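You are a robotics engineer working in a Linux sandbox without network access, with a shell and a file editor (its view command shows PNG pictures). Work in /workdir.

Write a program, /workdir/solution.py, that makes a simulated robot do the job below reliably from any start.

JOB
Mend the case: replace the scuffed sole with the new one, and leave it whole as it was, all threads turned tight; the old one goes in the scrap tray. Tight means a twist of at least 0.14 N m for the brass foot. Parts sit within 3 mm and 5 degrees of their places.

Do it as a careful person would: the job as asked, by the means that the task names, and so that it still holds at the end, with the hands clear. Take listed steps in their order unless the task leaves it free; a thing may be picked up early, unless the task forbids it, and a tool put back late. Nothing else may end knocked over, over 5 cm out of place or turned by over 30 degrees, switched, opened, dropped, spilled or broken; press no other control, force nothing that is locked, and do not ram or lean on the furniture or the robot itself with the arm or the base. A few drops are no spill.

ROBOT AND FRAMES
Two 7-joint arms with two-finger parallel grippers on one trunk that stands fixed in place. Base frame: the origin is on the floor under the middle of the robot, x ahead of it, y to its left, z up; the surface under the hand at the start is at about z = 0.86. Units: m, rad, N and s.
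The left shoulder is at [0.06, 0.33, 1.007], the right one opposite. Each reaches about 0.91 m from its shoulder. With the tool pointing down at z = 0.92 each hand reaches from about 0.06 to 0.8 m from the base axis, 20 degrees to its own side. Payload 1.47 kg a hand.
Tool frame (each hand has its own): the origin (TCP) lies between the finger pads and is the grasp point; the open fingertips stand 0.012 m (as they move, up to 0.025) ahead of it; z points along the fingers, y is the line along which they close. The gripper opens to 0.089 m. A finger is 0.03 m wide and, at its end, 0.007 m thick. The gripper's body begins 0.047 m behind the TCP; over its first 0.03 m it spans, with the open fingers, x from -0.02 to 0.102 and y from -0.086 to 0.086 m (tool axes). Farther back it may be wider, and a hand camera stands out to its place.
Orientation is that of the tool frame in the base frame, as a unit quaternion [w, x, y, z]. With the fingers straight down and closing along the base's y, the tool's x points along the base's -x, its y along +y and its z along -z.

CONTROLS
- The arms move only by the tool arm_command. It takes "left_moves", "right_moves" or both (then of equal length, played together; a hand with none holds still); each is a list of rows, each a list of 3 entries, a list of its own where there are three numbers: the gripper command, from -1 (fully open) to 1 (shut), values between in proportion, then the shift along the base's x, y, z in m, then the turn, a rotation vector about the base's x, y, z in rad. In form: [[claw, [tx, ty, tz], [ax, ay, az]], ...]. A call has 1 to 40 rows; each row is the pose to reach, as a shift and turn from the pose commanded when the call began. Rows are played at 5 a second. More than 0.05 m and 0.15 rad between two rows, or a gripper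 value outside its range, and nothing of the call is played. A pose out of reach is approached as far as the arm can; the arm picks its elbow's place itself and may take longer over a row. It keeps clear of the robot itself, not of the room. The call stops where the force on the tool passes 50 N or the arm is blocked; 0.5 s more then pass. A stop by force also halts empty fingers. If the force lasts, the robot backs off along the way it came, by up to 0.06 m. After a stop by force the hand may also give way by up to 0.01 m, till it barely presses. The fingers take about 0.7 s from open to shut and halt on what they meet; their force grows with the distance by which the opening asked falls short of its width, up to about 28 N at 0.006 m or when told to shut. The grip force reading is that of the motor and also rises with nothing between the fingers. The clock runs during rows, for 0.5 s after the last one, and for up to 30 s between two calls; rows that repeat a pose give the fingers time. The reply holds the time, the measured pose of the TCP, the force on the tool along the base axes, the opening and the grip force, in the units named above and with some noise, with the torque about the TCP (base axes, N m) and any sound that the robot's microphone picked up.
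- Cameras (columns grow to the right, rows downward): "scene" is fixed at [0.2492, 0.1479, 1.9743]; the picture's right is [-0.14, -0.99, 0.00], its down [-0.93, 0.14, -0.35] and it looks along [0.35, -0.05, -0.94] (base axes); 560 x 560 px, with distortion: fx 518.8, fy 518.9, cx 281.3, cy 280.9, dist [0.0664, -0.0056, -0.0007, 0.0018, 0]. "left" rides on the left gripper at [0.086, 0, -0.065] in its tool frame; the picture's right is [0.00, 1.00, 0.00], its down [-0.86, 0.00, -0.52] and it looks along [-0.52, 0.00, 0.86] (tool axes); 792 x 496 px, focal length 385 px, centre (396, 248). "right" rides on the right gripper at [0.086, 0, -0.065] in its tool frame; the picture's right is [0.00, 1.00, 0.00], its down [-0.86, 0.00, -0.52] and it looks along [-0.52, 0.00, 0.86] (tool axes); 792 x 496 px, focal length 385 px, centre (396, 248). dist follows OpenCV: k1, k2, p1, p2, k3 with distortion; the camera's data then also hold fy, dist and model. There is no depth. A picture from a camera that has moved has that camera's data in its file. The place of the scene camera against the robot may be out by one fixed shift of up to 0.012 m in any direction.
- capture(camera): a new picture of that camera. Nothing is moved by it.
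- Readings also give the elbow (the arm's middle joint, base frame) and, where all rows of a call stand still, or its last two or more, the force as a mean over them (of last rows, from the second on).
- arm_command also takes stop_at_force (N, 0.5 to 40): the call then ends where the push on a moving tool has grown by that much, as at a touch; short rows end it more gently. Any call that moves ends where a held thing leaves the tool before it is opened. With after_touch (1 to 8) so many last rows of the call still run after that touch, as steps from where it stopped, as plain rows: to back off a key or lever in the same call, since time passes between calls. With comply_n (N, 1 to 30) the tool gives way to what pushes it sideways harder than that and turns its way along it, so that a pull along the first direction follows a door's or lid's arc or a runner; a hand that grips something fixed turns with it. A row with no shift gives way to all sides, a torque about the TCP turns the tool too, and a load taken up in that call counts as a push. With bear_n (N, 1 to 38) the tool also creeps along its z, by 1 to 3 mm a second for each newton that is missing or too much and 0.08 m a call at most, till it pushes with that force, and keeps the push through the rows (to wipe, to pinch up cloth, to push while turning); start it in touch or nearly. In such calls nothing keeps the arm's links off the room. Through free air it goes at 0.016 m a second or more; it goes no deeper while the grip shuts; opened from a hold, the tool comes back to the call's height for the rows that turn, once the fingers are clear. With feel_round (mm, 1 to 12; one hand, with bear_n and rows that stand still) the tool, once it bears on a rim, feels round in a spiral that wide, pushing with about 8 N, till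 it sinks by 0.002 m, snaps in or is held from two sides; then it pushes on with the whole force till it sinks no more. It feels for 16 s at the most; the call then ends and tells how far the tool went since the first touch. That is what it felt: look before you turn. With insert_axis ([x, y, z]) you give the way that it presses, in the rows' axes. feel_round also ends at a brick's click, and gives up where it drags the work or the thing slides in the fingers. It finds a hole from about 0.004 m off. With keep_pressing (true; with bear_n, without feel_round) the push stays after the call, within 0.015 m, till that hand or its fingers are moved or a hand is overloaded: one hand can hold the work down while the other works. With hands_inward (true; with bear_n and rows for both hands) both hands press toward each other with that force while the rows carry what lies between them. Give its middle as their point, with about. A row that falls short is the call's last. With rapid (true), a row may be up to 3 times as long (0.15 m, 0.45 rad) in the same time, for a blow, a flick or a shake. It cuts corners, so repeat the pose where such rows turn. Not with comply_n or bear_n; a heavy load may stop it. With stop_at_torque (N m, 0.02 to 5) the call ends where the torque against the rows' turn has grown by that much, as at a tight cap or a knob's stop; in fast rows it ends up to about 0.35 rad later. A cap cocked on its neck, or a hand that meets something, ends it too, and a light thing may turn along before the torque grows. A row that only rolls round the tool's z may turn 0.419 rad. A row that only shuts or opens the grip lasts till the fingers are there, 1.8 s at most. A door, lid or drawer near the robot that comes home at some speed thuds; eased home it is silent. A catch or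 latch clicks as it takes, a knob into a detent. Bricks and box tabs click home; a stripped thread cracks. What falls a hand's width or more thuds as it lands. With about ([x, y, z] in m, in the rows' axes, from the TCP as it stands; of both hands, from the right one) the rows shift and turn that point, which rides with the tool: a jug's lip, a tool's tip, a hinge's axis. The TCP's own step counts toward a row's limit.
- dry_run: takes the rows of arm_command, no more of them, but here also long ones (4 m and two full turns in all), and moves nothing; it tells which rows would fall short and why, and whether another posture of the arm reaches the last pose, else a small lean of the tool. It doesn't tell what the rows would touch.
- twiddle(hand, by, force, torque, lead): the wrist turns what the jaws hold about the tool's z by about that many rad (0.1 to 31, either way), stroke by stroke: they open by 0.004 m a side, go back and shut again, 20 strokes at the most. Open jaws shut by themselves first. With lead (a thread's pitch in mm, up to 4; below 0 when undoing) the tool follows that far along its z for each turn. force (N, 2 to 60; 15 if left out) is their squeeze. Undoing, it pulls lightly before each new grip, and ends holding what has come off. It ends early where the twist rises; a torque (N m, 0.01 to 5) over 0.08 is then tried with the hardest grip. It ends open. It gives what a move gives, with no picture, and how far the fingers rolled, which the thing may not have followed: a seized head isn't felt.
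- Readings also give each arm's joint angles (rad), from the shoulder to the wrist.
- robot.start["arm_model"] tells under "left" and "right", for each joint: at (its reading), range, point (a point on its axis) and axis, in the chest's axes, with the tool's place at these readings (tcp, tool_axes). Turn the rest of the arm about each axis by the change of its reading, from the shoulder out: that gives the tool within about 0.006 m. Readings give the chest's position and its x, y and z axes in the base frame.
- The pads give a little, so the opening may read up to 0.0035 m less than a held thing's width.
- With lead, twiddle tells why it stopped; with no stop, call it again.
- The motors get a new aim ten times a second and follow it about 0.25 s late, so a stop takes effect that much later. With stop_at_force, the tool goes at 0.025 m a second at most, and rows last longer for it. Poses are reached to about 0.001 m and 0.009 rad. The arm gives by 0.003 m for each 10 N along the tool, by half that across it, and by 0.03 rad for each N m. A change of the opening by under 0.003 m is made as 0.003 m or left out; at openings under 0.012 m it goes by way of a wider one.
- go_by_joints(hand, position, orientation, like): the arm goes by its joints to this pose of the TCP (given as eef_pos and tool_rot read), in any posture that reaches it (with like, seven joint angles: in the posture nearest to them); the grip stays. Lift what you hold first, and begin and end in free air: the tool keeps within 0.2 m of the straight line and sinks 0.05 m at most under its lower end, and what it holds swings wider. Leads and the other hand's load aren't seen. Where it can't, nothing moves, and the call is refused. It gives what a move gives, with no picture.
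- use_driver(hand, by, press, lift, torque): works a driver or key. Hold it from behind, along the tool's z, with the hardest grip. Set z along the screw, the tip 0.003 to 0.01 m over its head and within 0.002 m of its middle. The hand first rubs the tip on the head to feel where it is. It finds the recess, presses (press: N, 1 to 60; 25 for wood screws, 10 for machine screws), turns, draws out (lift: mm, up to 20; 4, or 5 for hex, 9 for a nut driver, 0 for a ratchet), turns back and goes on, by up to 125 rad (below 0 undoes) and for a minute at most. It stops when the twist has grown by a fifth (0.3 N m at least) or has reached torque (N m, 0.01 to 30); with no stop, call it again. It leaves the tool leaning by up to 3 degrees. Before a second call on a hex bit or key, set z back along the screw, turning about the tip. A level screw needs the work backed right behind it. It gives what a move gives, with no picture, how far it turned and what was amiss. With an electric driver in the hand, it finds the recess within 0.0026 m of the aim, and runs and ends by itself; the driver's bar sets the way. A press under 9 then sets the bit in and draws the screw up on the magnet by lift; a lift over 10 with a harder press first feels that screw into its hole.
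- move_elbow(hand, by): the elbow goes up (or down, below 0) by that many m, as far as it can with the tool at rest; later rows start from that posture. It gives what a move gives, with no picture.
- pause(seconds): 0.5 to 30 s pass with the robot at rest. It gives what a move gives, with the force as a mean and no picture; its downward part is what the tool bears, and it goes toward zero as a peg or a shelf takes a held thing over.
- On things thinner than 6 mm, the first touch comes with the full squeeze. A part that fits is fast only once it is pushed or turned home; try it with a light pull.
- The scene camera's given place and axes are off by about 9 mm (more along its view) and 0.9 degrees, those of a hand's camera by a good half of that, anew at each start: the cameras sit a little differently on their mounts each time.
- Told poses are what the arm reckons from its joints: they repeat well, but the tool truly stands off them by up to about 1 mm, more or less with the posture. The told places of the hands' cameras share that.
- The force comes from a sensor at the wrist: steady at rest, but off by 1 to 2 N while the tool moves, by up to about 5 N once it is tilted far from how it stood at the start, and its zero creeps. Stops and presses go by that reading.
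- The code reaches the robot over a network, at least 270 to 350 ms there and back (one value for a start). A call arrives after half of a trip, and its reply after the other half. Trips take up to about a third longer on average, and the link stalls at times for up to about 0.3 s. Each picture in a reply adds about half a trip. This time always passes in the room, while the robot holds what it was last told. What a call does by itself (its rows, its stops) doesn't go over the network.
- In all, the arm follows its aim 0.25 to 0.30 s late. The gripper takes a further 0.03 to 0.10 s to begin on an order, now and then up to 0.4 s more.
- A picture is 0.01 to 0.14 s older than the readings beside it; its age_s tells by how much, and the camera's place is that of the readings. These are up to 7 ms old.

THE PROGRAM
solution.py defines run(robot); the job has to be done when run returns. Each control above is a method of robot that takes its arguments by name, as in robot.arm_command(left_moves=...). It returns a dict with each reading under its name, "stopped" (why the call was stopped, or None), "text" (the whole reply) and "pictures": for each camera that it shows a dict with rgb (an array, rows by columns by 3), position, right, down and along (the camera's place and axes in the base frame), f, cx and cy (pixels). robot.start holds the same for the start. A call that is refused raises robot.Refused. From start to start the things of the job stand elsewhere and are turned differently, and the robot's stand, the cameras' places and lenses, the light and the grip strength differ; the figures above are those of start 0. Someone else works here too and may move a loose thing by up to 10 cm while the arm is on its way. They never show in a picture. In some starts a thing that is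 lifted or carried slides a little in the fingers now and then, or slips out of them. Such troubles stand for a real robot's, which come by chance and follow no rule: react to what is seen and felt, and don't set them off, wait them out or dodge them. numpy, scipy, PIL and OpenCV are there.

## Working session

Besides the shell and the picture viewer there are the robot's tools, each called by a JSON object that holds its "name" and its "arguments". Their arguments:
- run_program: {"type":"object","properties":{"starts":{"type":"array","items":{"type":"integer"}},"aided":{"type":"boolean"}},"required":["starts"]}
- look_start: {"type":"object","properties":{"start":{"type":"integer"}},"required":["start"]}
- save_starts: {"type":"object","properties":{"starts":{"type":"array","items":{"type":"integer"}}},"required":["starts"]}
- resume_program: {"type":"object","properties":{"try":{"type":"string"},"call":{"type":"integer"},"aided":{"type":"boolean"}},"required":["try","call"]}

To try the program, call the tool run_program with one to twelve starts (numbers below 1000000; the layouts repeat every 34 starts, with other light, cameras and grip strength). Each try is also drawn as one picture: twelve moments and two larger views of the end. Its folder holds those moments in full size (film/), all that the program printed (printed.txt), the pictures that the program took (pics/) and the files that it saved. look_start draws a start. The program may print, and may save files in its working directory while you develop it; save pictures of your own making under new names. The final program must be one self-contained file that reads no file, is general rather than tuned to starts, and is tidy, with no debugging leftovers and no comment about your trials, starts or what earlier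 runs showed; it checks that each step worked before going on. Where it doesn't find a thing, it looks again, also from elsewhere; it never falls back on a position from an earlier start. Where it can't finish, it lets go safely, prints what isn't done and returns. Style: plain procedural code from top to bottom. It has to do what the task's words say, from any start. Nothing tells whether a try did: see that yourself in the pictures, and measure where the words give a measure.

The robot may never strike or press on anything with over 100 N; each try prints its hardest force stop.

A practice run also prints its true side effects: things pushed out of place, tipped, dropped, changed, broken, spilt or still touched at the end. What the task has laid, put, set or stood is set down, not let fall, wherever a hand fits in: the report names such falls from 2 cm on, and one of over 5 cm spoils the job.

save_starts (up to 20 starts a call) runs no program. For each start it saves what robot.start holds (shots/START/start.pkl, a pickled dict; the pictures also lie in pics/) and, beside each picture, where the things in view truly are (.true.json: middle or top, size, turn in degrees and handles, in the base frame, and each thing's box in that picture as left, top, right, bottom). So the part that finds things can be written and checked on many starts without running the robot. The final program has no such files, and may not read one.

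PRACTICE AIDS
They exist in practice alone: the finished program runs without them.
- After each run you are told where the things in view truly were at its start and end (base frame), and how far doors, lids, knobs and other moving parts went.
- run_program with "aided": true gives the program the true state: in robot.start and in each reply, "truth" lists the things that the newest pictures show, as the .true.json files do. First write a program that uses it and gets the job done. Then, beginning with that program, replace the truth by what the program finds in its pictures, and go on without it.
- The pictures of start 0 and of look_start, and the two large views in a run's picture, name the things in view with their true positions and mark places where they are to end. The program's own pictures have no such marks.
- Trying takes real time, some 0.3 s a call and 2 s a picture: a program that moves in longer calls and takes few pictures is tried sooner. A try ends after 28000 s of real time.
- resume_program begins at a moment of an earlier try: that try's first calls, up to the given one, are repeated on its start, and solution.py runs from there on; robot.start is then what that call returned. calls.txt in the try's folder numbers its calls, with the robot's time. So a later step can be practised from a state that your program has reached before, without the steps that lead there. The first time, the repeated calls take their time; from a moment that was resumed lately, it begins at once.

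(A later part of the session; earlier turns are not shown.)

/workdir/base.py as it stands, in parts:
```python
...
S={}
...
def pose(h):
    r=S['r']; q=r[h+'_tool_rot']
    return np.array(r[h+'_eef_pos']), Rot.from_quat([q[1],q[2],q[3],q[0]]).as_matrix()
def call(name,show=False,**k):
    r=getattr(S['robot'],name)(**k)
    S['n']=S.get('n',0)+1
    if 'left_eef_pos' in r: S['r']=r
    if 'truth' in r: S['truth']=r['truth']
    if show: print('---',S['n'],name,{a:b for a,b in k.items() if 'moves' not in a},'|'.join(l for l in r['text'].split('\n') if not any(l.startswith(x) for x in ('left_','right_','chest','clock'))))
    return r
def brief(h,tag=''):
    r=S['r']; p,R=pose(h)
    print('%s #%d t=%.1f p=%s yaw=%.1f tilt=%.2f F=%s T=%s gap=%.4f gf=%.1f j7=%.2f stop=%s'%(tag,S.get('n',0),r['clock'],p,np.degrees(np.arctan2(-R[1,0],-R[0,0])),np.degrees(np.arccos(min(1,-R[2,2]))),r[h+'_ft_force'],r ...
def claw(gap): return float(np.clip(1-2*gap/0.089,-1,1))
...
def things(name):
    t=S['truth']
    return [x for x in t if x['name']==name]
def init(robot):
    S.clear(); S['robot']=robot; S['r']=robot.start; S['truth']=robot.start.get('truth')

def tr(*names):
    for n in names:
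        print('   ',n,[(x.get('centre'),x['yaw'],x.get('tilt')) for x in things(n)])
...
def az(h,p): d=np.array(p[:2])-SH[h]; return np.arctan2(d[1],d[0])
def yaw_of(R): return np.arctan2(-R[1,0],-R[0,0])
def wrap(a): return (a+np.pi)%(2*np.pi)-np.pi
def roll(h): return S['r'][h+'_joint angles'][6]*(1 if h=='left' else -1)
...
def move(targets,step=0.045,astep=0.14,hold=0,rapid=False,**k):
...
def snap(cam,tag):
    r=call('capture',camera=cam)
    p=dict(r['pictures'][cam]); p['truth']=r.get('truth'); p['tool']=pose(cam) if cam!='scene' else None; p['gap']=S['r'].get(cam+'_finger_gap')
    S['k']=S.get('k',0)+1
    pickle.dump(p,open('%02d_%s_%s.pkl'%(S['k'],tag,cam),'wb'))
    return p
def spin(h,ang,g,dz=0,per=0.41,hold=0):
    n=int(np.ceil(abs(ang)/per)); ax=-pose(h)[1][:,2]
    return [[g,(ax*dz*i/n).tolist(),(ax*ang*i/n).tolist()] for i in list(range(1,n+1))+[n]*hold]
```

View /workdir/pics/z.png

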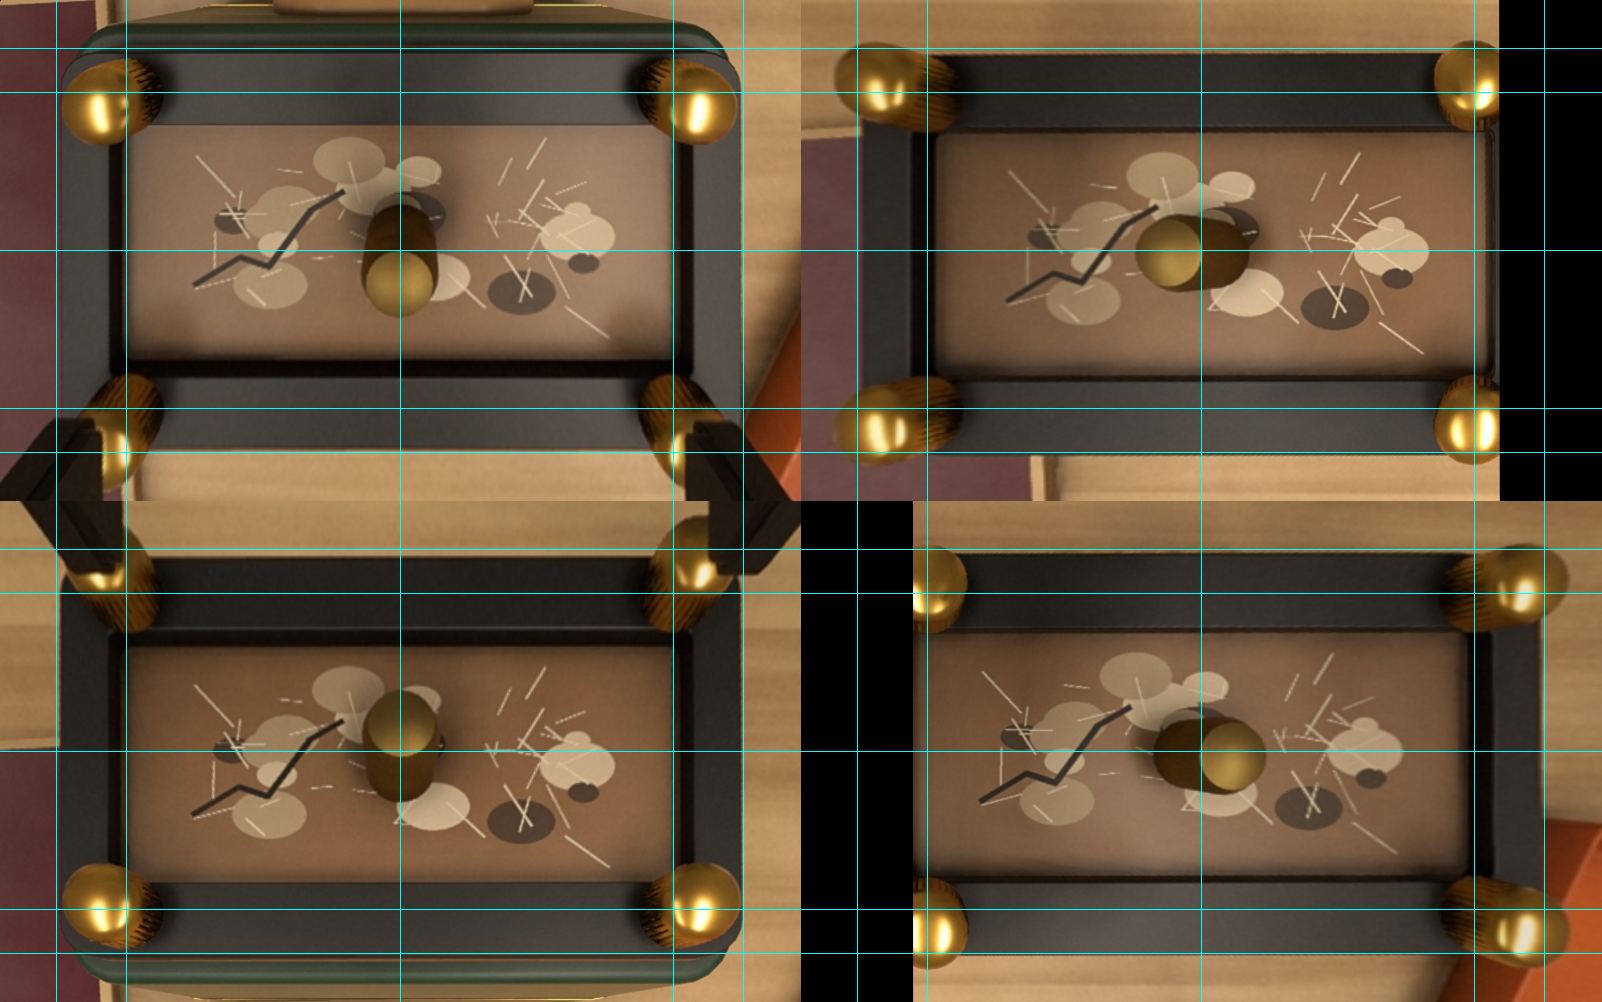

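```bash
cd /workdir; cat > e1.py <<'E'
import cv2
def ortho(p,z,x0,x1,y0,y1,res):
    X,Y=np.meshgrid(np.arange(x0,x1,res),np.arange(y0,y1,res),indexing='ij')
    Q=(np.stack([X,Y,X*0+z],-1)-p['position'])@np.array([p['right'],p['down'],p['along']]).T
    uv=(Q[...,:2]/Q[...,2:]*p['f']+[p['cx'],p['cy']]).astype(np.float32)
    return cv2.remap(p['rgb'],uv[...,0],uv[...,1],cv2.INTER_LINEAR)
def best(h,p,yaw):
    return min((yaw,yaw+np.pi),key=lambda y:abs(wrap(roll(h)+wrap(y-yaw_of(pose(h)[1]))-(az(h,p)-az(h,pose(h)[0])))))
def touch(h,dz,f=4,step=0.002):
    n=int(np.ceil(dz/step)); r=call('arm_command',stop_at_force=f,**{h+'_moves':[[S['g'+h],[0,0,-dz*i/n],[0,0,0]] for i in range(1,n+1)]})
    brief(h,'touch'); return r
def grip(h,g):
    S['g'+h]=g; return call('arm_command',**{h+'_moves':[[g,[0,0,0],[0,0,0]]]*2})
def up(h,dz,step=0.02):
    n=int(np.ceil(dz/step)); return call('arm_command',**{h+'_moves':[[S['g'+h],[0,0,dz*i/n],[0,0,0]] for i in range(1,n+1)]})
def go(h,xy,z,yaw,g=None,**k):
    return move({h:([xy[0],xy[1],z],yaw)+(() if g is None else (g,))},**k)
def run(robot):
    init(robot); t0=time.time(); L='left'; R='right'
    T=lambda tag:print(tag,'real %.0f sim %.0f'%(time.time()-t0,S['r']['clock']))
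    move({L:([0.24,0.30,1.26],0.3,-1),R:([0.24,-0.1,1.26],-0.0,-1)})
    snap(L,'near'); p=snap(R,'near')
    o=ortho(p,0.86,0.16,0.42,-0.2,0.1,0.002).astype(float)+1
    o=np.median(o,axis=1); w=(o[:,0]/o[:,2]>1.35)&(o[:,0]>0.7*np.median(o[-50:,0]))
    xe=0.16+0.002*(np.nonzero(~w[:80])[0].max() if (~w[:80]).any() else 0); print('edge',xe)
    move({L:([0.50,0.36,1.21],0.3),R:([0.48,-0.12,1.2],-0.0)})
    snap(L,'far'); snap(R,'far'); 
    g=things('guard rim')[0]; F=np.array([x['centre'] for x in things('brass foot')]); c=np.array(g['centre']); a=np.radians(g['yaw'])
    move({L:([c[0]-0.03,c[1],1.13],a+np.pi/2),R:([0.3,-0.45,1.15],-0.9)})
    snap(L,'cal')
    go(L,c,1.06,a+np.pi/2,hold=1); snap(L,'cal')
    sgn=-np.sign(roll(L))
    for i in range(3):
        call('arm_command',left_moves=spin(L,sgn*np.pi/2,-1,hold=1)); snap(L,'cal')
    F=np.array([x['centre'] for x in things('brass foot')])
    xp=xe+0.10
    for i,f in enumerate(F):
        go(L,c,1.08,best(L,c,a+np.pi/2),-1,rapid=True); snap(L,'case%d'%i)
        f=min((np.array(x['centre']) for x in things('brass foot')),key=lambda q:np.linalg.norm(q-f))
        y=az(L,f)+0.6
        go(L,f,1.03,y,claw(0.034),rapid=True); snap(L,'overfoot')
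        go(L,f,0.9995,y,step=0.01,hold=1)
        for k in range(3):
            r=call('twiddle',hand=L,by=-28,force=30,torque=0.4,lead=-1.0); brief(L,'twiddle %s %s'%(r.get('fingers rolled'),r.get('strokes')))
            if r['left_finger_gap']<0.025: break
        S['gleft']=1; up(L,0.03,0.01); snap(L,'footheld')
        spot=[xp,c[1]+0.30+0.055*i]; y=np.pi
        go(L,spot,1.04,y); go(L,spot,0.896,y); touch(L,0.016); grip(L,claw(0.034)); up(L,0.04); snap(L,'footdown'); up(L,0.12,0.04)
        T('foot')
    y=best(L,c,a+np.pi/2)
    go(L,c,1.08,y,-1,rapid=True); snap(L,'rimon')
    g=things('guard rim')[0]; c=np.array(g['centre']); u=np.array([np.cos(a),np.sin(a),0]); v=np.array([-u[1],u[0],0])
    v=v if v[0]>0 else -v
    b=c-0.049*v; y=best(L,b,a)
    go(L,b,1.03,y,claw(0.036)); snap(L,'overrim'); go(L,b,0.998,y,step=0.01); touch(L,0.014); up(L,0.001); brief(L,'up')
    grip(L,1); brief(L,'rim'); snap(L,'rimheld'); up(L,0.03,0.003); brief(L,'rim lifted'); snap(L,'rimheld'); tr('guard rim','scuffed sole')
    up(L,0.025); snap(L,'rimheld')
    spot=np.array([xp-0.049,c[1]+0.10]); y2=y+wrap(-np.pi/2-a)
    go(L,spot,1.05,y2); snap(L,'rimheld'); go(L,spot,0.895,y2); snap(L,'rimheld'); touch(L,0.016); grip(L,claw(0.036)); up(L,0.05); snap(L,'rimdown'); tr('guard rim'); up(L,0.12,0.04); snap(L,'rimdown')
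    T('rim')
    y=best(L,c,a+np.pi/2)
    go(L,c,1.08,y,-1); snap(L,'oldon'); c=np.array(things('scuffed sole')[0]['centre'])
    go(L,c,1.03,y,claw(0.04)); snap(L,'oldon'); go(L,c,0.9935,y,step=0.01,hold=1); grip(L,1); brief(L,'old'); snap(L,'oldheld'); up(L,0.03,0.003); brief(L,'old lifted'); snap(L,'oldheld'); up(L,0.025)
    spot=np.array([xp,c[1]-0.17]); y2=y+wrap(-np.pi/2-a)
    go(L,spot,1.05,y2); go(L,spot,0.903,y2); snap(L,'oldheld'); touch(L,0.016); grip(L,claw(0.04)); up(L,0.17,0.04); snap(L,'olddown'); tr('scuffed sole')
    go(L,c,1.08,y,-1); snap(L,'bare'); go(L,c,1.04,y); snap(L,'bare')
    n=things('new sole') or [x for x in robot.start['truth'] if x['name']=='new sole']; n=n[0]; cn=np.array(n['centre']); an=np.radians(n['yaw'])
    yn=best(L,cn,an+np.pi/2)
    go(L,c,1.08,y); go(L,cn,1.03,yn); snap(L,'new'); brief(L,'over new')
    go(R,spot,1.05,best(R,spot,0)); snap(R,'olddown'); s=np.array(things('scuffed sole')[0]['centre']); y3=best(R,s,0)
    go(R,s,0.94,y3,claw(0.045)); snap(R,'olddown'); go(R,s,0.894,y3,step=0.01); grip(R,1); brief(R,'old'); up(R,0.06); snap(R,'oldheld')
    t=[x for x in robot.start['truth'] if x['name']=='scrap tray'][0]; tc=t.get('top',t.get('centre')); y4=y3+wrap(np.radians(t['yaw'])+np.pi/2)
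    go(R,tc,0.954,y4); snap(R,'overtray'); go(R,tc,0.906,y4); touch(R,0.016); grip(R,claw(0.045)); up(R,0.1,0.04); snap(R,'intray'); go(R,[0.3,-0.45],1.15,-0.9)
    T('old')
    go(L,cn,0.95,yn,claw(0.045)); snap(L,'new'); cn=np.array(things('new sole')[0]['centre']); go(L,cn,0.902,yn,step=0.01,hold=1); grip(L,1); brief(L,'new'); snap(L,'newheld'); up(L,0.14,0.03); snap(L,'newheld')
    go(L,c,1.06,y); snap(L,'newheld'); go(L,c,1.02,y); snap(L,'newheld'); go(L,c-0.0*v+0.05*v,1.05,y); snap(L,'newheld'); go(L,c,1.05,y); tr('new sole','green vanity case'); T('end')
E
sed -i "s/r\[h+'_joint angles'\]\[6\],r\['stopped'\]))/r[h+'_joint angles'][6],str(r['stopped'])[:45]))/" base.py
cat base.py e1.py > solution.py
```

```text
(no output)
```

{"name": "run_program", "arguments": {"starts": [4,7,9,14,22,30], "aided": true}}

```text
start 4: the program ran to its end; ended at 569 s after 157 calls; force stops 0; side effects: none; picture: runs/008_start4/film.png
truly, at the start (base frame, m): green vanity case middle [0.609, 0.214, 0.92], turned -84.0 degrees; new sole middle [0.758, 0.554, 0.882], turned -27.0 degrees; guard rim middle [0.613, 0.215, 0.968], turned -84.0 degrees; brass foot middle [0.557, 0.291, 0.98], turned -84.0 degrees; brass foot middle [0.575, 0.128, 0.98], turned -84.0 degrees; brass foot middle [0.651, 0.301, 0.98], turned -84.0 degrees; brass foot middle [0.669, 0.138, 0.98], turned -84.0 degrees; scuffed sole middle [0.613, 0.215, 0.974], turned -84.0 degrees; scrap tray top [0.576, -0.098, 0.863], turned -95.0 degrees; scrap tray middle [0.576, -0.098, 0.875], turned -95.0 degrees
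truly, at the end (base frame, m): green vanity case middle [0.61, 0.214, 0.92], turned -83.0 degrees; new sole middle [0.758, 0.554, 0.882], turned -27.0 degrees; guard rim middle [0.311, 0.314, 0.863], turned -90.0 degrees; brass foot middle [0.31, 0.515, 0.868], turned -112.0 degrees; brass foot middle [0.31, 0.57, 0.868], turned -105.0 degrees; brass foot middle [0.31, 0.625, 0.868], turned -114.0 degrees; scuffed sole middle [0.576, -0.098, 0.878], turned -95.0 degrees; scrap tray top [0.576, -0.098, 0.863], turned -95.0 degrees; repair board middle [0.633, 0.522, 0.864], turned -103.0 degrees; scrap tray middle [0.576, -0.098, 0.875], turned -95.0 degrees; repair leaflet middle [1.03, 0.159, 0.993], turned -82.0 degrees
has come off its thread and is still held
touch #76 t=449.7 p=[0.3105 0.6797 0.8884] yaw=-180.0 tilt=0.00 F=[-0.4, 0.4, -0.3] T=[-0.06, -0.06, 0.02] gap=0.0212 gf=27.5 j7=-0.54 stop=stopped in row 6 (left hand): the force on th
foot real 756 sim 455
touch #86 t=465.1 p=[0.5663 0.2101 0.9892] yaw=95.8 tilt=0.26 F=[-0.4, 0.5, 0.2] T=[-0.09, -0.03, 0.02] gap=0.0356 gf=0.1 j7=-1.29 stop=stopped in row 7 (left hand): the force on th
up #87 t=466.2 p=[0.5663 0.2101 0.99  ] yaw=95.8 tilt=0.26 F=[0.0, 0.3, -0.5] T=[-0.06, 0.0, 0.02] gap=0.0360 gf=0.2 j7=-1.29 stop=None
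rim #88 t=468.0 p=[0.566  0.2101 0.99  ] yaw=96.0 tilt=0.26 F=[-1.6, 0.5, 1.5] T=[-0.19, 0.16, 0.06] gap=0.0224 gf=28.0 j7=-1.28 stop=None
rim lifted #90 t=471.4 p=[0.5654 0.2102 1.02  ] yaw=95.8 tilt=0.26 F=[-0.5, -0.1, -1.4] T=[0.01, -0.04, 0.01] gap=0.0224 gf=28.2 j7=-1.28 stop=None
    guard rim [([0.615, 0.214, 0.998], -84.0, 0)]
    scuffed sole [([0.614, 0.214, 0.974], -84.0, 0)]
touch #98 t=481.6 p=[0.2619 0.3146 0.8851] yaw=90.2 tilt=0.26 F=[-0.1, 0.6, -0.4] T=[-0.18, 0.03, 0.02] gap=0.0224 gf=28.4 j7=-1.22 stop=stopped in row 8 (left hand): the force on th
    guard rim [([0.311, 0.314, 0.863], -90.0, 0)]
rim real 802 sim 486
old #109 t=496.4 p=[0.6139 0.2143 0.9933] yaw=-174.0 tilt=0.00 F=[-0.3, 0.6, -0.7] T=[-0.18, -0.05, 0.02] gap=0.0220 gf=27.5 j7=0.28 stop=None
old lifted #111 t=499.9 p=[0.6143 0.2138 1.0232] yaw=-174.0 tilt=0.11 F=[-0.2, 0.8, -2.3] T=[-0.13, -0.05, 0.02] gap=0.0220 gf=27.9 j7=0.29 stop=None
touch #117 t=508.8 p=[0.31   0.0435 0.8934] yaw=179.8 tilt=0.23 F=[-0.3, 0.6, 0.3] T=[0.1, 0.02, 0.01] gap=0.0220 gf=27.7 j7=0.81 stop=stopped in row 8 (left hand): the force on th
    scuffed sole [([0.311, 0.043, 0.874], -90.0, 0)]
over new #127 t=521.2 p=[0.7089 0.4415 1.0458] yaw=-136.0 tilt=0.26 F=[-0.1, 0.3, -0.7] T=[-0.05, -0.01, 0.03] gap=0.0888 gf=0.1 j7=0.56 stop=None
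old #133 t=533.4 p=[0.3111 0.0426 0.8942] yaw=180.0 tilt=0.26 F=[0.1, 0.0, 0.0] T=[0.13, -0.03, 0.0] gap=0.0220 gf=27.9 j7=0.49 stop=None
touch #139 t=542.6 p=[ 0.5765 -0.0988  0.8982] yaw=175.1 tilt=0.26 F=[0.3, 0.2, 0.4] T=[-0.13, 0.08, -0.05] gap=0.0220 gf=27.8 j7=0.07 stop=stopped in row 7 (right hand): the force on t
old real 875 sim 551
new #147 t=558.1 p=[0.7278 0.4925 0.982 ] yaw=-127.2 tilt=0.36 F=[-0.1, 0.5, -0.5] T=[-0.09, -0.03, 0.03] gap=0.0000 gf=23.0 j7=0.65 stop=None
    new sole [([0.758, 0.554, 0.882], -27.0, 0)]
    green vanity case [([0.61, 0.214, 0.92], -83.0, 0)]
end real 896 sim 568

start 7: the program ran to its end; ended at 775 s after 159 calls; force stops 0; side effects: vanity sole is still touched; picture: runs/008_start7/film.png
truly, at the start (base frame, m): green vanity case middle [0.532, 0.143, 0.92], turned -105.0 degrees; new sole middle [0.639, 0.503, 0.882], turned 180.0 degrees; guard rim middle [0.536, 0.141, 0.968], turned -105.0 degrees; brass foot middle [0.512, 0.233, 0.98], turned -105.0 degrees; brass foot middle [0.469, 0.075, 0.98], turned -105.0 degrees; brass foot middle [0.604, 0.208, 0.98], turned -105.0 degrees; brass foot middle [0.561, 0.05, 0.98], turned -105.0 degrees; scuffed sole middle [0.536, 0.141, 0.974], turned -105.0 degrees; scrap tray top [0.565, -0.165, 0.863], turned -86.0 degrees
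truly, at the end (base frame, m): green vanity case middle [0.526, 0.138, 0.92], turned -103.0 degrees; new sole middle [0.532, 0.137, 1.031], turned 75.0 degrees; guard rim middle [0.317, 0.236, 0.863], turned -90.0 degrees; brass foot middle [0.316, 0.441, 0.868], turned 46.0 degrees; brass foot middle [0.316, 0.496, 0.868], turned -106.0 degrees; brass foot middle [0.311, 0.551, 0.868], turned -122.0 degrees; brass foot middle [0.317, 0.606, 0.868], turned -106.0 degrees; scuffed sole middle [0.565, -0.165, 0.878], turned -84.0 degrees; scrap tray top [0.565, -0.165, 0.863], turned -86.0 degrees; scrap tray middle [0.565, -0.165, 0.875], turned -86.0 degrees; repair board middle [0.553, 0.474, 0.864], turned -101.0 degrees
come off its thread and is still held
touch #78 t=659.9 p=[0.3162 0.6055 0.8876] yaw=179.8 tilt=0.11 F=[0.2, -0.5, 0.2] T=[0.08, 0.04, 0.0] gap=0.0213 gf=27.8 j7=-0.16 stop=stopped in row 7 (left hand): the force on th
foot real 1090 sim 664
touch #88 t=674.8 p=[0.4838 0.1511 0.9896] yaw=75.2 tilt=0.00 F=[-0.2, -1.0, 1.1] T=[0.05, 0.01, -0.02] gap=0.0361 gf=0.0 j7=-1.41 stop=stopped in row 7 (left hand): the force on th
up #89 t=675.9 p=[0.4842 0.1512 0.9902] yaw=75.3 tilt=0.11 F=[0.3, -0.4, -0.1] T=[0.06, 0.04, 0.0] gap=0.0361 gf=0.0 j7=-1.41 stop=None
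rim #90 t=677.3 p=[0.4844 0.1512 0.9904] yaw=76.0 tilt=0.11 F=[0.3, -0.2, 0.2] T=[0.07, 0.01, 0.43] gap=0.0239 gf=28.1 j7=-1.39 stop=None
rim lifted #92 t=680.7 p=[0.4838 0.1511 1.0203] yaw=75.2 tilt=0.16 F=[0.3, -0.5, -1.0] T=[0.09, 0.08, 0.0] gap=0.0228 gf=28.2 j7=-1.40 stop=None
    guard rim [([0.531, 0.136, 0.998], -104.0, 0)]
    scuffed sole [([0.531, 0.137, 0.974], -104.0, 0)]
touch #100 t=689.9 p=[0.2674 0.2391 0.8856] yaw=89.8 tilt=0.00 F=[0.5, -0.2, 0.1] T=[-0.06, 0.08, 0.03] gap=0.0224 gf=28.1 j7=-0.89 stop=stopped in row 7 (left hand): the force on th
    guard rim [([0.317, 0.236, 0.863], -90.0, 0)]
rim real 1127 sim 695
old #111 t=704.1 p=[0.531  0.1376 0.9931] yaw=165.1 tilt=0.26 F=[0.1, -0.3, 0.1] T=[0.2, 0.07, 0.06] gap=0.0220 gf=27.7 j7=0.11 stop=None
old lifted #113 t=707.4 p=[0.5314 0.1371 1.023 ] yaw=165.1 tilt=0.32 F=[0.5, -0.4, -1.7] T=[0.07, 0.08, -0.01] gap=0.0220 gf=28.0 j7=0.11 stop=None
touch #119 t=716.0 p=[ 0.3174 -0.0335  0.8931] yaw=-179.9 tilt=0.23 F=[0.1, -0.2, 0.5] T=[0.22, -0.01, 0.03] gap=0.0220 gf=27.7 j7=0.96 stop=stopped in row 8 (left hand): the force on th
    scuffed sole [([0.317, -0.033, 0.874], -88.0, 0)]
over new #129 t=729.0 p=[0.6394 0.5035 1.0321] yaw=-89.7 tilt=0.36 F=[0.3, -0.7, 0.2] T=[0.09, 0.03, -0.01] gap=0.0885 gf=0.1 j7=1.13 stop=None
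old #135 t=740.6 p=[ 0.3172 -0.0331  0.8936] yaw=179.9 tilt=0.26 F=[-0.9, -0.8, 1.1] T=[-0.18, -0.03, -0.07] gap=0.0220 gf=28.1 j7=0.43 stop=None
touch #141 t=749.0 p=[ 0.5651 -0.1651  0.8978] yaw=-176.2 tilt=0.11 F=[-0.1, -0.4, 0.4] T=[0.25, 0.02, 0.06] gap=0.0220 gf=27.8 j7=0.58 stop=stopped in row 7 (right hand): the force on t
old real 1187 sim 757
new #149 t=761.9 p=[0.6384 0.5028 0.9018] yaw=-90.3 tilt=0.26 F=[-0.1, -0.7, -0.1] T=[0.04, -0.04, -0.03] gap=0.0220 gf=28.2 j7=1.09 stop=None
    new sole [([0.532, 0.136, 1.031], 75.0, 0)]
    green vanity case [([0.526, 0.138, 0.92], -103.0, 0)]
end real 1207 sim 774

start 9: the program ran to its end; ended at 724 s after 158 calls; force stops 0; side effects: vanity sole is still touched; picture: runs/008_start9/film.png
truly, at the start (base frame, m): green vanity case middle [0.547, 0.143, 0.92], turned -53.0 degrees; new sole middle [0.569, 0.498, 0.882], turned -134.0 degrees; guard rim middle [0.55, 0.146, 0.968], turned -53.0 degrees; brass foot middle [0.463, 0.183, 0.98], turned -53.0 degrees; brass foot middle [0.561, 0.052, 0.98], turned -53.0 degrees; brass foot middle [0.54, 0.24, 0.98], turned -53.0 degrees; brass foot middle [0.637, 0.108, 0.98], turned -53.0 degrees; scuffed sole middle [0.55, 0.146, 0.974], turned -53.0 degrees; scrap tray top [0.588, -0.192, 0.863], turned -60.0 degrees; scrap tray middle [0.588, -0.192, 0.875], turned -60.0 degrees
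truly, at the end (base frame, m): green vanity case middle [0.554, 0.13, 0.92], turned -52.0 degrees; new sole middle [0.557, 0.134, 1.03], turned 127.0 degrees; guard rim middle [0.323, 0.232, 0.863], turned -90.0 degrees; brass foot middle [0.322, 0.446, 0.868], turned -76.0 degrees; brass foot middle [0.322, 0.501, 0.868], turned -104.0 degrees; brass foot middle [0.316, 0.555, 0.868], turned -100.0 degrees; brass foot middle [0.322, 0.611, 0.868], turned -76.0 degrees; scuffed sole middle [0.59, -0.193, 0.878], turned -59.0 degrees; scrap tray top [0.588, -0.192, 0.863], turned -60.0 degrees; scrap tray middle [0.588, -0.192, 0.875], turned -60.0 degrees; repair board middle [0.59, 0.467, 0.864], turned -83.0 degrees; repair leaflet middle [0.985, 0.125, 0.993], turned -92.0 degrees
ff its thread and is still held
touch #77 t=609.0 p=[0.3225 0.611  0.8887] yaw=-179.9 tilt=0.36 F=[-0.3, -0.2, 0.4] T=[0.04, -0.04, -0.01] gap=0.0213 gf=28.1 j7=-0.14 stop=stopped in row 6 (left hand): the force on th
foot real 1010 sim 614
touch #87 t=623.6 p=[0.5161 0.1064 0.9899] yaw=127.0 tilt=0.26 F=[-0.5, -0.2, 0.4] T=[0.04, -0.04, 0.0] gap=0.0355 gf=0.1 j7=-0.24 stop=stopped in row 6 (left hand): the force on th
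up #88 t=624.6 p=[0.516  0.1064 0.9908] yaw=127.0 tilt=0.26 F=[-0.4, -0.1, 0.1] T=[0.02, -0.07, 0.0] gap=0.0355 gf=0.1 j7=-0.24 stop=None
rim #89 t=626.0 p=[0.5164 0.107  0.991 ] yaw=127.8 tilt=0.47 F=[0.4, 1.1, 0.5] T=[0.06, 0.01, 0.35] gap=0.0227 gf=27.6 j7=-0.23 stop=None
rim lifted #91 t=629.3 p=[0.516  0.1058 1.0208] yaw=126.9 tilt=0.23 F=[-0.3, -0.1, -1.1] T=[0.0, -0.01, -0.01] gap=0.0227 gf=27.9 j7=-0.26 stop=None
    guard rim [([0.558, 0.132, 0.998], -53.0, 0)]
    scuffed sole [([0.557, 0.133, 0.974], -52.0, 0)]
touch #99 t=638.6 p=[0.2739 0.236  0.8858] yaw=90.2 tilt=0.23 F=[-0.5, -0.3, 2.0] T=[0.15, 0.05, 0.05] gap=0.0225 gf=28.1 j7=-1.81 stop=stopped in row 8 (left hand): the force on th
    guard rim [([0.323, 0.232, 0.863], -90.0, 0)]
rim real 1044 sim 643
old #110 t=653.9 p=[0.5568 0.1338 0.9931] yaw=-142.7 tilt=0.11 F=[-0.5, 0.2, 0.1] T=[-0.12, -0.06, -0.02] gap=0.0220 gf=27.6 j7=0.38 stop=None
old lifted #112 t=657.1 p=[0.5565 0.1338 1.0235] yaw=-142.7 tilt=0.11 F=[-0.1, 0.0, -2.0] T=[0.0, -0.01, 0.0] gap=0.0220 gf=27.6 j7=0.41 stop=None
touch #118 t=665.5 p=[ 0.3223 -0.0377  0.8931] yaw=180.0 tilt=0.16 F=[-0.1, 0.2, 0.1] T=[-0.13, -0.02, -0.02] gap=0.0220 gf=27.8 j7=0.12 stop=stopped in row 8 (left hand): the force on th
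    scuffed sole [([0.322, -0.038, 0.874], -89.0, 0)]
over new #128 t=678.1 p=[0.57   0.4984 1.0299] yaw=-44.0 tilt=0.11 F=[-0.2, 0.0, 0.0] T=[0.02, -0.02, 0.0] gap=0.0887 gf=0.0 j7=1.42 stop=None
old #134 t=689.4 p=[ 0.3218 -0.038   0.894 ] yaw=-180.0 tilt=0.00 F=[-0.3, 0.4, 0.0] T=[0.07, -0.01, 0.05] gap=0.0220 gf=28.0 j7=0.36 stop=None
touch #140 t=699.1 p=[ 0.5897 -0.1931  0.8977] yaw=-150.0 tilt=0.11 F=[-1.0, 0.0, 1.0] T=[-0.01, -0.02, 0.05] gap=0.0220 gf=28.3 j7=0.08 stop=stopped in row 7 (right hand): the force on t
old real 1105 sim 706
new #148 t=712.2 p=[0.5693 0.498  0.9018] yaw=-43.8 tilt=0.26 F=[-0.2, 0.0, 0.5] T=[-0.08, 0.13, 0.02] gap=0.0220 gf=27.8 j7=1.35 stop=None
    new sole [([0.557, 0.134, 1.03], 127.0, 0)]
    green vanity case [([0.554, 0.13, 0.92], -52.0, 0)]
end real 1126 sim 724

start 14: the program ran to its end; ended at 589 s after 157 calls; force stops 0; side effects: vanity sole is still touched; picture: runs/008_start14/film.png
truly, at the start (base frame, m): green vanity case middle [0.546, 0.181, 0.92], turned -70.0 degrees; new sole middle [0.601, 0.478, 0.882], turned -36.0 degrees; guard rim middle [0.55, 0.182, 0.968], turned -70.0 degrees; brass foot middle [0.478, 0.244, 0.98], turned -70.0 degrees; brass foot middle [0.533, 0.089, 0.98], turned -70.0 degrees; brass foot middle [0.567, 0.276, 0.98], turned -70.0 degrees; brass foot middle [0.622, 0.121, 0.98], turned -70.0 degrees; scuffed sole middle [0.55, 0.182, 0.974], turned -70.0 degrees; scrap tray top [0.603, -0.123, 0.863], turned -94.0 degrees; scrap tray middle [0.603, -0.123, 0.875], turned -94.0 degrees
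truly, at the end (base frame, m): green vanity case middle [0.546, 0.177, 0.92], turned -70.0 degrees; new sole middle [0.55, 0.178, 1.029], turned -70.0 degrees; guard rim middle [0.369, 0.278, 0.863], turned -90.0 degrees; brass foot middle [0.368, 0.481, 0.868], turned -106.0 degrees; brass foot middle [0.369, 0.537, 0.868], turned 105.0 degrees; brass foot middle [0.369, 0.592, 0.868], turned -105.0 degrees; brass foot middle [0.368, 0.647, 0.868], turned -106.0 degrees; scuffed sole middle [0.602, -0.123, 0.878], turned -93.0 degrees; scrap tray top [0.603, -0.123, 0.863], turned -94.0 degrees; scrap tray middle [0.603, -0.123, 0.875], turned -94.0 degrees; repair board middle [0.639, 0.523, 0.864], turned -73.0 degrees
has come off its thread and is still held
touch #76 t=469.1 p=[0.3676 0.6471 0.8881] yaw=-179.8 tilt=0.00 F=[-0.2, -0.6, 0.5] T=[0.11, 0.0, 0.0] gap=0.0213 gf=27.8 j7=-0.83 stop=stopped in row 6 (left hand): the force on th
foot real 793 sim 474
touch #86 t=486.3 p=[0.5044 0.1608 0.9891] yaw=110.0 tilt=0.23 F=[-0.5, -1.0, 1.3] T=[0.13, 0.02, 0.0] gap=0.0360 gf=0.1 j7=-0.86 stop=stopped in row 7 (left hand): the force on th
up #87 t=487.4 p=[0.5047 0.1612 0.9899] yaw=110.0 tilt=0.23 F=[0.2, -0.4, 0.3] T=[0.06, 0.04, -0.01] gap=0.0360 gf=0.1 j7=-0.86 stop=None
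rim #88 t=488.9 p=[0.5048 0.1611 0.9901] yaw=110.5 tilt=0.26 F=[-0.5, -0.3, 1.0] T=[0.16, 0.05, 0.04] gap=0.0224 gf=27.8 j7=-0.85 stop=None
rim lifted #90 t=492.4 p=[0.5042 0.161  1.0203] yaw=110.5 tilt=0.36 F=[0.1, -0.4, -0.9] T=[0.03, 0.05, -0.01] gap=0.0224 gf=27.4 j7=-0.85 stop=None
    guard rim [([0.55, 0.179, 0.998], -70.0, 0)]
    scuffed sole [([0.55, 0.178, 0.974], -70.0, 0)]
touch #98 t=502.0 p=[0.32   0.278  0.8853] yaw=89.7 tilt=0.16 F=[-0.3, -0.3, 0.1] T=[0.08, -0.05, 0.0] gap=0.0224 gf=28.0 j7=-1.19 stop=stopped in row 8 (left hand): the force on th
    guard rim [([0.369, 0.278, 0.863], -90.0, 0)]
rim real 836 sim 507
old #109 t=517.8 p=[0.5496 0.1784 0.9931] yaw=-160.0 tilt=0.11 F=[-0.3, -0.4, 0.6] T=[-0.06, -0.08, -0.06] gap=0.0220 gf=27.7 j7=0.65 stop=None
old lifted #111 t=521.3 p=[0.55   0.1788 1.0235] yaw=-160.0 tilt=0.11 F=[0.0, -0.1, -1.3] T=[0.02, 0.0, -0.02] gap=0.0220 gf=27.5 j7=0.65 stop=None
touch #117 t=530.0 p=[0.3685 0.008  0.893 ] yaw=-179.9 tilt=0.11 F=[0.1, -0.4, 0.1] T=[0.03, -0.09, 0.03] gap=0.0220 gf=27.5 j7=0.81 stop=stopped in row 7 (left hand): the force on th
    scuffed sole [([0.369, 0.008, 0.874], -90.0, 0)]
over new #127 t=543.4 p=[0.6014 0.4774 1.0307] yaw=-125.9 tilt=0.11 F=[-0.3, -0.8, 0.9] T=[0.09, -0.06, -0.01] gap=0.0889 gf=0.0 j7=0.63 stop=None
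old #133 t=555.3 p=[0.3698 0.0082 0.8936] yaw=179.5 tilt=0.26 F=[0.0, -0.1, 0.6] T=[-0.15, -0.01, -0.03] gap=0.0220 gf=28.1 j7=0.90 stop=None
touch #139 t=563.6 p=[ 0.6025 -0.1235  0.8974] yaw=176.2 tilt=0.16 F=[0.2, 0.4, 0.3] T=[0.11, -0.07, 0.01] gap=0.0220 gf=28.0 j7=0.65 stop=stopped in row 8 (right hand): the force on t
old real 912 sim 572
new #147 t=578.1 p=[0.6001 0.4784 0.9026] yaw=-125.9 tilt=0.26 F=[-0.2, -0.3, 0.4] T=[-0.05, -0.2, -0.04] gap=0.0220 gf=28.6 j7=0.61 stop=None
    new sole [([0.55, 0.178, 1.029], -70.0, 0)]
    green vanity case [([0.546, 0.177, 0.92], -70.0, 0)]
end real 934 sim 589

start 22: the program ran to its end; ended at 673 s after 158 calls; force stops 0; side effects: none; picture: runs/008_start22/film.png
truly, at the start (base frame, m): green vanity case middle [0.518, 0.07, 0.92], turned -98.0 degrees; new sole middle [0.636, 0.389, 0.882], turned 46.0 degrees; guard rim middle [0.522, 0.07, 0.968], turned -98.0 degrees; brass foot middle [0.487, 0.157, 0.98], turned -98.0 degrees; brass foot middle [0.464, -0.005, 0.98], turned -98.0 degrees; brass foot middle [0.581, 0.144, 0.98], turned -98.0 degrees; brass foot middle [0.558, -0.018, 0.98], turned -98.0 degrees; scuffed sole middle [0.522, 0.07, 0.974], turned -98.0 degrees; scrap tray top [0.666, -0.278, 0.863], turned -97.0 degrees
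truly, at the end (base frame, m): green vanity case middle [0.516, 0.066, 0.92], turned -97.0 degrees; new sole middle [0.585, 0.395, 0.882], turned 46.0 degrees; guard rim middle [0.262, 0.165, 0.863], turned -90.0 degrees; brass foot middle [0.262, 0.37, 0.868], turned -106.0 degrees; brass foot middle [0.262, 0.48, 0.868], turned 18.0 degrees; brass foot middle [0.262, 0.535, 0.868], turned -105.0 degrees; scuffed sole middle [0.666, -0.278, 0.878], turned -96.0 degrees; scrap tray top [0.666, -0.278, 0.863], turned -97.0 degrees; repair board middle [0.568, 0.387, 0.864], turned -104.0 degrees; scrap tray middle [0.666, -0.278, 0.875], turned -97.0 degrees
ad and is still held
touch #77 t=554.2 p=[0.2618 0.5353 0.8871] yaw=179.7 tilt=0.34 F=[-0.3, -0.3, 0.2] T=[0.02, -0.06, -0.01] gap=0.0213 gf=28.0 j7=0.09 stop=stopped in row 7 (left hand): the force on th
foot real 943 sim 559
touch #87 t=569.2 p=[0.4731 0.072  0.9894] yaw=82.0 tilt=0.00 F=[-0.7, -0.1, 0.6] T=[0.05, -0.07, -0.02] gap=0.0357 gf=0.1 j7=-1.18 stop=stopped in row 7 (left hand): the force on th
up #88 t=570.2 p=[0.4724 0.0727 0.9905] yaw=82.0 tilt=0.00 F=[-0.3, -0.3, 0.0] T=[0.03, -0.04, -0.02] gap=0.0360 gf=0.0 j7=-1.18 stop=None
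rim #89 t=571.7 p=[0.4725 0.0729 0.9906] yaw=82.5 tilt=0.00 F=[-0.3, 0.6, 0.0] T=[0.0, 0.01, 0.3] gap=0.0228 gf=28.0 j7=-1.17 stop=None
rim lifted #91 t=575.1 p=[0.4724 0.0723 1.0203] yaw=82.0 tilt=0.11 F=[-0.4, -0.3, -1.3] T=[0.07, -0.03, -0.02] gap=0.0228 gf=28.0 j7=-1.17 stop=None
    guard rim [([0.521, 0.064, 0.998], -98.0, 0)]
    scuffed sole [([0.521, 0.066, 0.974], -97.0, 0)]
touch #99 t=584.6 p=[0.2132 0.166  0.8902] yaw=90.0 tilt=0.81 F=[-0.6, 0.2, -0.1] T=[-0.09, -0.16, 0.01] gap=0.0225 gf=27.6 j7=-0.58 stop=stopped in row 5 (left hand): the force on th
    guard rim [([0.262, 0.165, 0.863], -90.0, 0)]
rim real 995 sim 589
old #110 t=598.9 p=[0.5206 0.0662 0.9931] yaw=171.7 tilt=0.00 F=[-0.3, -0.7, -0.3] T=[0.03, -0.1, -0.06] gap=0.0219 gf=27.9 j7=0.34 stop=None
old lifted #112 t=602.3 p=[0.5204 0.0659 1.0234] yaw=171.7 tilt=0.00 F=[-0.5, -0.3, -1.8] T=[0.03, -0.07, -0.01] gap=0.0219 gf=27.8 j7=0.34 stop=None
touch #118 t=612.4 p=[ 0.2615 -0.1052  0.8933] yaw=-179.7 tilt=0.26 F=[-0.6, -0.6, 0.0] T=[-0.06, -0.11, -0.04] gap=0.0219 gf=27.8 j7=1.15 stop=stopped in row 8 (left hand): the force on th
    scuffed sole [([0.262, -0.105, 0.874], -88.0, 0)]
over new #128 t=626.4 p=[0.6365 0.3885 1.0307] yaw=135.8 tilt=0.26 F=[-0.2, -0.6, 0.4] T=[0.06, -0.01, -0.03] gap=0.0888 gf=0.0 j7=-0.96 stop=None
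old #134 t=638.0 p=[ 0.2623 -0.105   0.8942] yaw=-179.7 tilt=0.16 F=[-0.4, 0.5, 1.3] T=[-0.35, 0.0, -0.01] gap=0.0219 gf=28.0 j7=0.39 stop=None
touch #140 t=647.2 p=[ 0.6662 -0.2777  0.898 ] yaw=172.9 tilt=0.11 F=[-0.7, 0.8, 0.4] T=[-0.16, -0.04, -0.01] gap=0.0219 gf=28.2 j7=0.39 stop=stopped in row 7 (right hand): the force on t
old real 1056 sim 655
new #148 t=662.5 p=[0.5854 0.3939 0.9012] yaw=136.0 tilt=0.23 F=[-0.5, -0.4, -0.2] T=[0.12, -0.12, -0.02] gap=0.0219 gf=27.7 j7=-0.97 stop=None
    new sole [([0.585, 0.395, 0.882], 46.0, 0)]
    green vanity case [([0.516, 0.066, 0.92], -97.0, 0)]
end real 1074 sim 673

start 30: the program ran to its end; ended at 696 s after 158 calls; force stops 0; side effects: vanity sole is still touched; picture: runs/008_start30/film.png
truly, at the start (base frame, m): green vanity case middle [0.532, 0.105, 0.92], turned -98.0 degrees; new sole middle [0.733, 0.475, 0.882], turned 26.0 degrees; guard rim middle [0.537, 0.105, 0.968], turned -98.0 degrees; brass foot middle [0.501, 0.192, 0.98], turned -98.0 degrees; brass foot middle [0.479, 0.03, 0.98], turned -98.0 degrees; brass foot middle [0.595, 0.18, 0.98], turned -98.0 degrees; brass foot middle [0.573, 0.017, 0.98], turned -98.0 degrees; scuffed sole middle [0.537, 0.105, 0.974], turned -98.0 degrees; scrap tray top [0.548, -0.21, 0.863], turned -100.0 degrees; scrap tray middle [0.548, -0.21, 0.875], turned -100.0 degrees
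truly, at the end (base frame, m): green vanity case middle [0.531, 0.106, 0.92], turned -97.0 degrees; new sole middle [0.535, 0.106, 1.031], turned 83.0 degrees; guard rim middle [0.308, 0.204, 0.863], turned -90.0 degrees; brass foot middle [0.308, 0.405, 0.868], turned -135.0 degrees; brass foot middle [0.307, 0.46, 0.868], turned -103.0 degrees; brass foot middle [0.309, 0.515, 0.868], turned -114.0 degrees; brass foot middle [0.308, 0.571, 0.868], turned -106.0 degrees; scuffed sole middle [0.548, -0.209, 0.878], turned -97.0 degrees; scrap tray top [0.548, -0.21, 0.863], turned -100.0 degrees; scrap tray middle [0.548, -0.21, 0.875], turned -100.0 degrees; repair board middle [0.672, 0.444, 0.864], turned -95.0 degrees
s come off its thread and is still held
touch #77 t=573.2 p=[0.3075 0.5709 0.8887] yaw=179.9 tilt=0.16 F=[0.4, -0.1, 1.0] T=[0.01, 0.02, 0.01] gap=0.0212 gf=27.7 j7=0.02 stop=stopped in row 6 (left hand): the force on th
foot real 958 sim 579
touch #87 t=589.9 p=[0.4881 0.1131 0.989 ] yaw=82.1 tilt=0.26 F=[-0.3, 0.1, 1.1] T=[-0.03, -0.01, 0.0] gap=0.0360 gf=0.1 j7=-1.25 stop=stopped in row 7 (left hand): the force on th
up #88 t=591.1 p=[0.4869 0.1136 0.9905] yaw=82.1 tilt=0.26 F=[0.5, 0.0, 0.4] T=[-0.02, 0.06, -0.01] gap=0.0364 gf=0.1 j7=-1.25 stop=None
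rim #89 t=592.6 p=[0.4872 0.1138 0.9907] yaw=82.9 tilt=0.26 F=[0.4, -0.1, 0.5] T=[0.01, 0.06, 0.43] gap=0.0227 gf=28.3 j7=-1.23 stop=None
rim lifted #91 t=596.1 p=[0.4872 0.1134 1.0198] yaw=81.9 tilt=0.00 F=[0.3, -0.6, -0.3] T=[0.06, 0.09, 0.01] gap=0.0227 gf=27.6 j7=-1.25 stop=None
    guard rim [([0.536, 0.104, 0.998], -98.0, 0)]
    scuffed sole [([0.536, 0.106, 0.974], -97.0, 0)]
touch #99 t=606.9 p=[0.2591 0.2063 0.8855] yaw=90.0 tilt=0.23 F=[0.4, -0.6, 0.7] T=[0.06, 0.05, -0.01] gap=0.0223 gf=28.0 j7=-0.73 stop=stopped in row 8 (left hand): the force on th
    guard rim [([0.308, 0.204, 0.863], -90.0, 0)]
rim real 1007 sim 613
old #110 t=622.9 p=[0.5361 0.1067 0.9924] yaw=171.7 tilt=0.26 F=[-0.1, -0.2, 0.9] T=[0.05, 0.03, 0.0] gap=0.0220 gf=28.0 j7=0.25 stop=None
old lifted #112 t=626.4 p=[0.5359 0.1061 1.0226] yaw=171.7 tilt=0.36 F=[0.1, -0.3, -0.8] T=[0.03, 0.03, 0.0] gap=0.0220 gf=27.9 j7=0.25 stop=None
touch #118 t=635.5 p=[ 0.3091 -0.0643  0.8924] yaw=-179.7 tilt=0.23 F=[0.0, -0.3, 0.0] T=[-0.09, -0.02, 0.04] gap=0.0220 gf=27.8 j7=1.02 stop=stopped in row 8 (left hand): the force on th
    scuffed sole [([0.309, -0.065, 0.874], -88.0, 0)]
over new #128 t=650.2 p=[0.7148 0.4435 1.0332] yaw=120.8 tilt=0.11 F=[-0.1, -0.4, 0.7] T=[0.03, -0.01, -0.01] gap=0.0889 gf=0.1 j7=-1.25 stop=None
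old #134 t=661.4 p=[ 0.3093 -0.0657  0.8951] yaw=179.7 tilt=0.36 F=[-0.2, -0.3, -0.4] T=[0.12, -0.04, -0.01] gap=0.0220 gf=28.0 j7=0.60 stop=None
touch #140 t=670.0 p=[ 0.5484 -0.2094  0.899 ] yaw=170.1 tilt=0.26 F=[-0.3, -0.7, -0.8] T=[0.05, -0.05, -0.04] gap=0.0220 gf=28.2 j7=0.48 stop=stopped in row 6 (right hand): the force on t
old real 1069 sim 678
new #148 t=684.4 p=[0.733  0.4746 0.9014] yaw=115.7 tilt=0.41 F=[0.4, 0.2, 0.2] T=[0.0, -0.09, -0.01] gap=0.0220 gf=28.0 j7=-1.41 stop=None
    new sole [([0.535, 0.106, 1.031], 83.0, 1)]
    green vanity case [([0.531, 0.106, 0.92], -97.0, 0)]
end real 1088 sim 696
```

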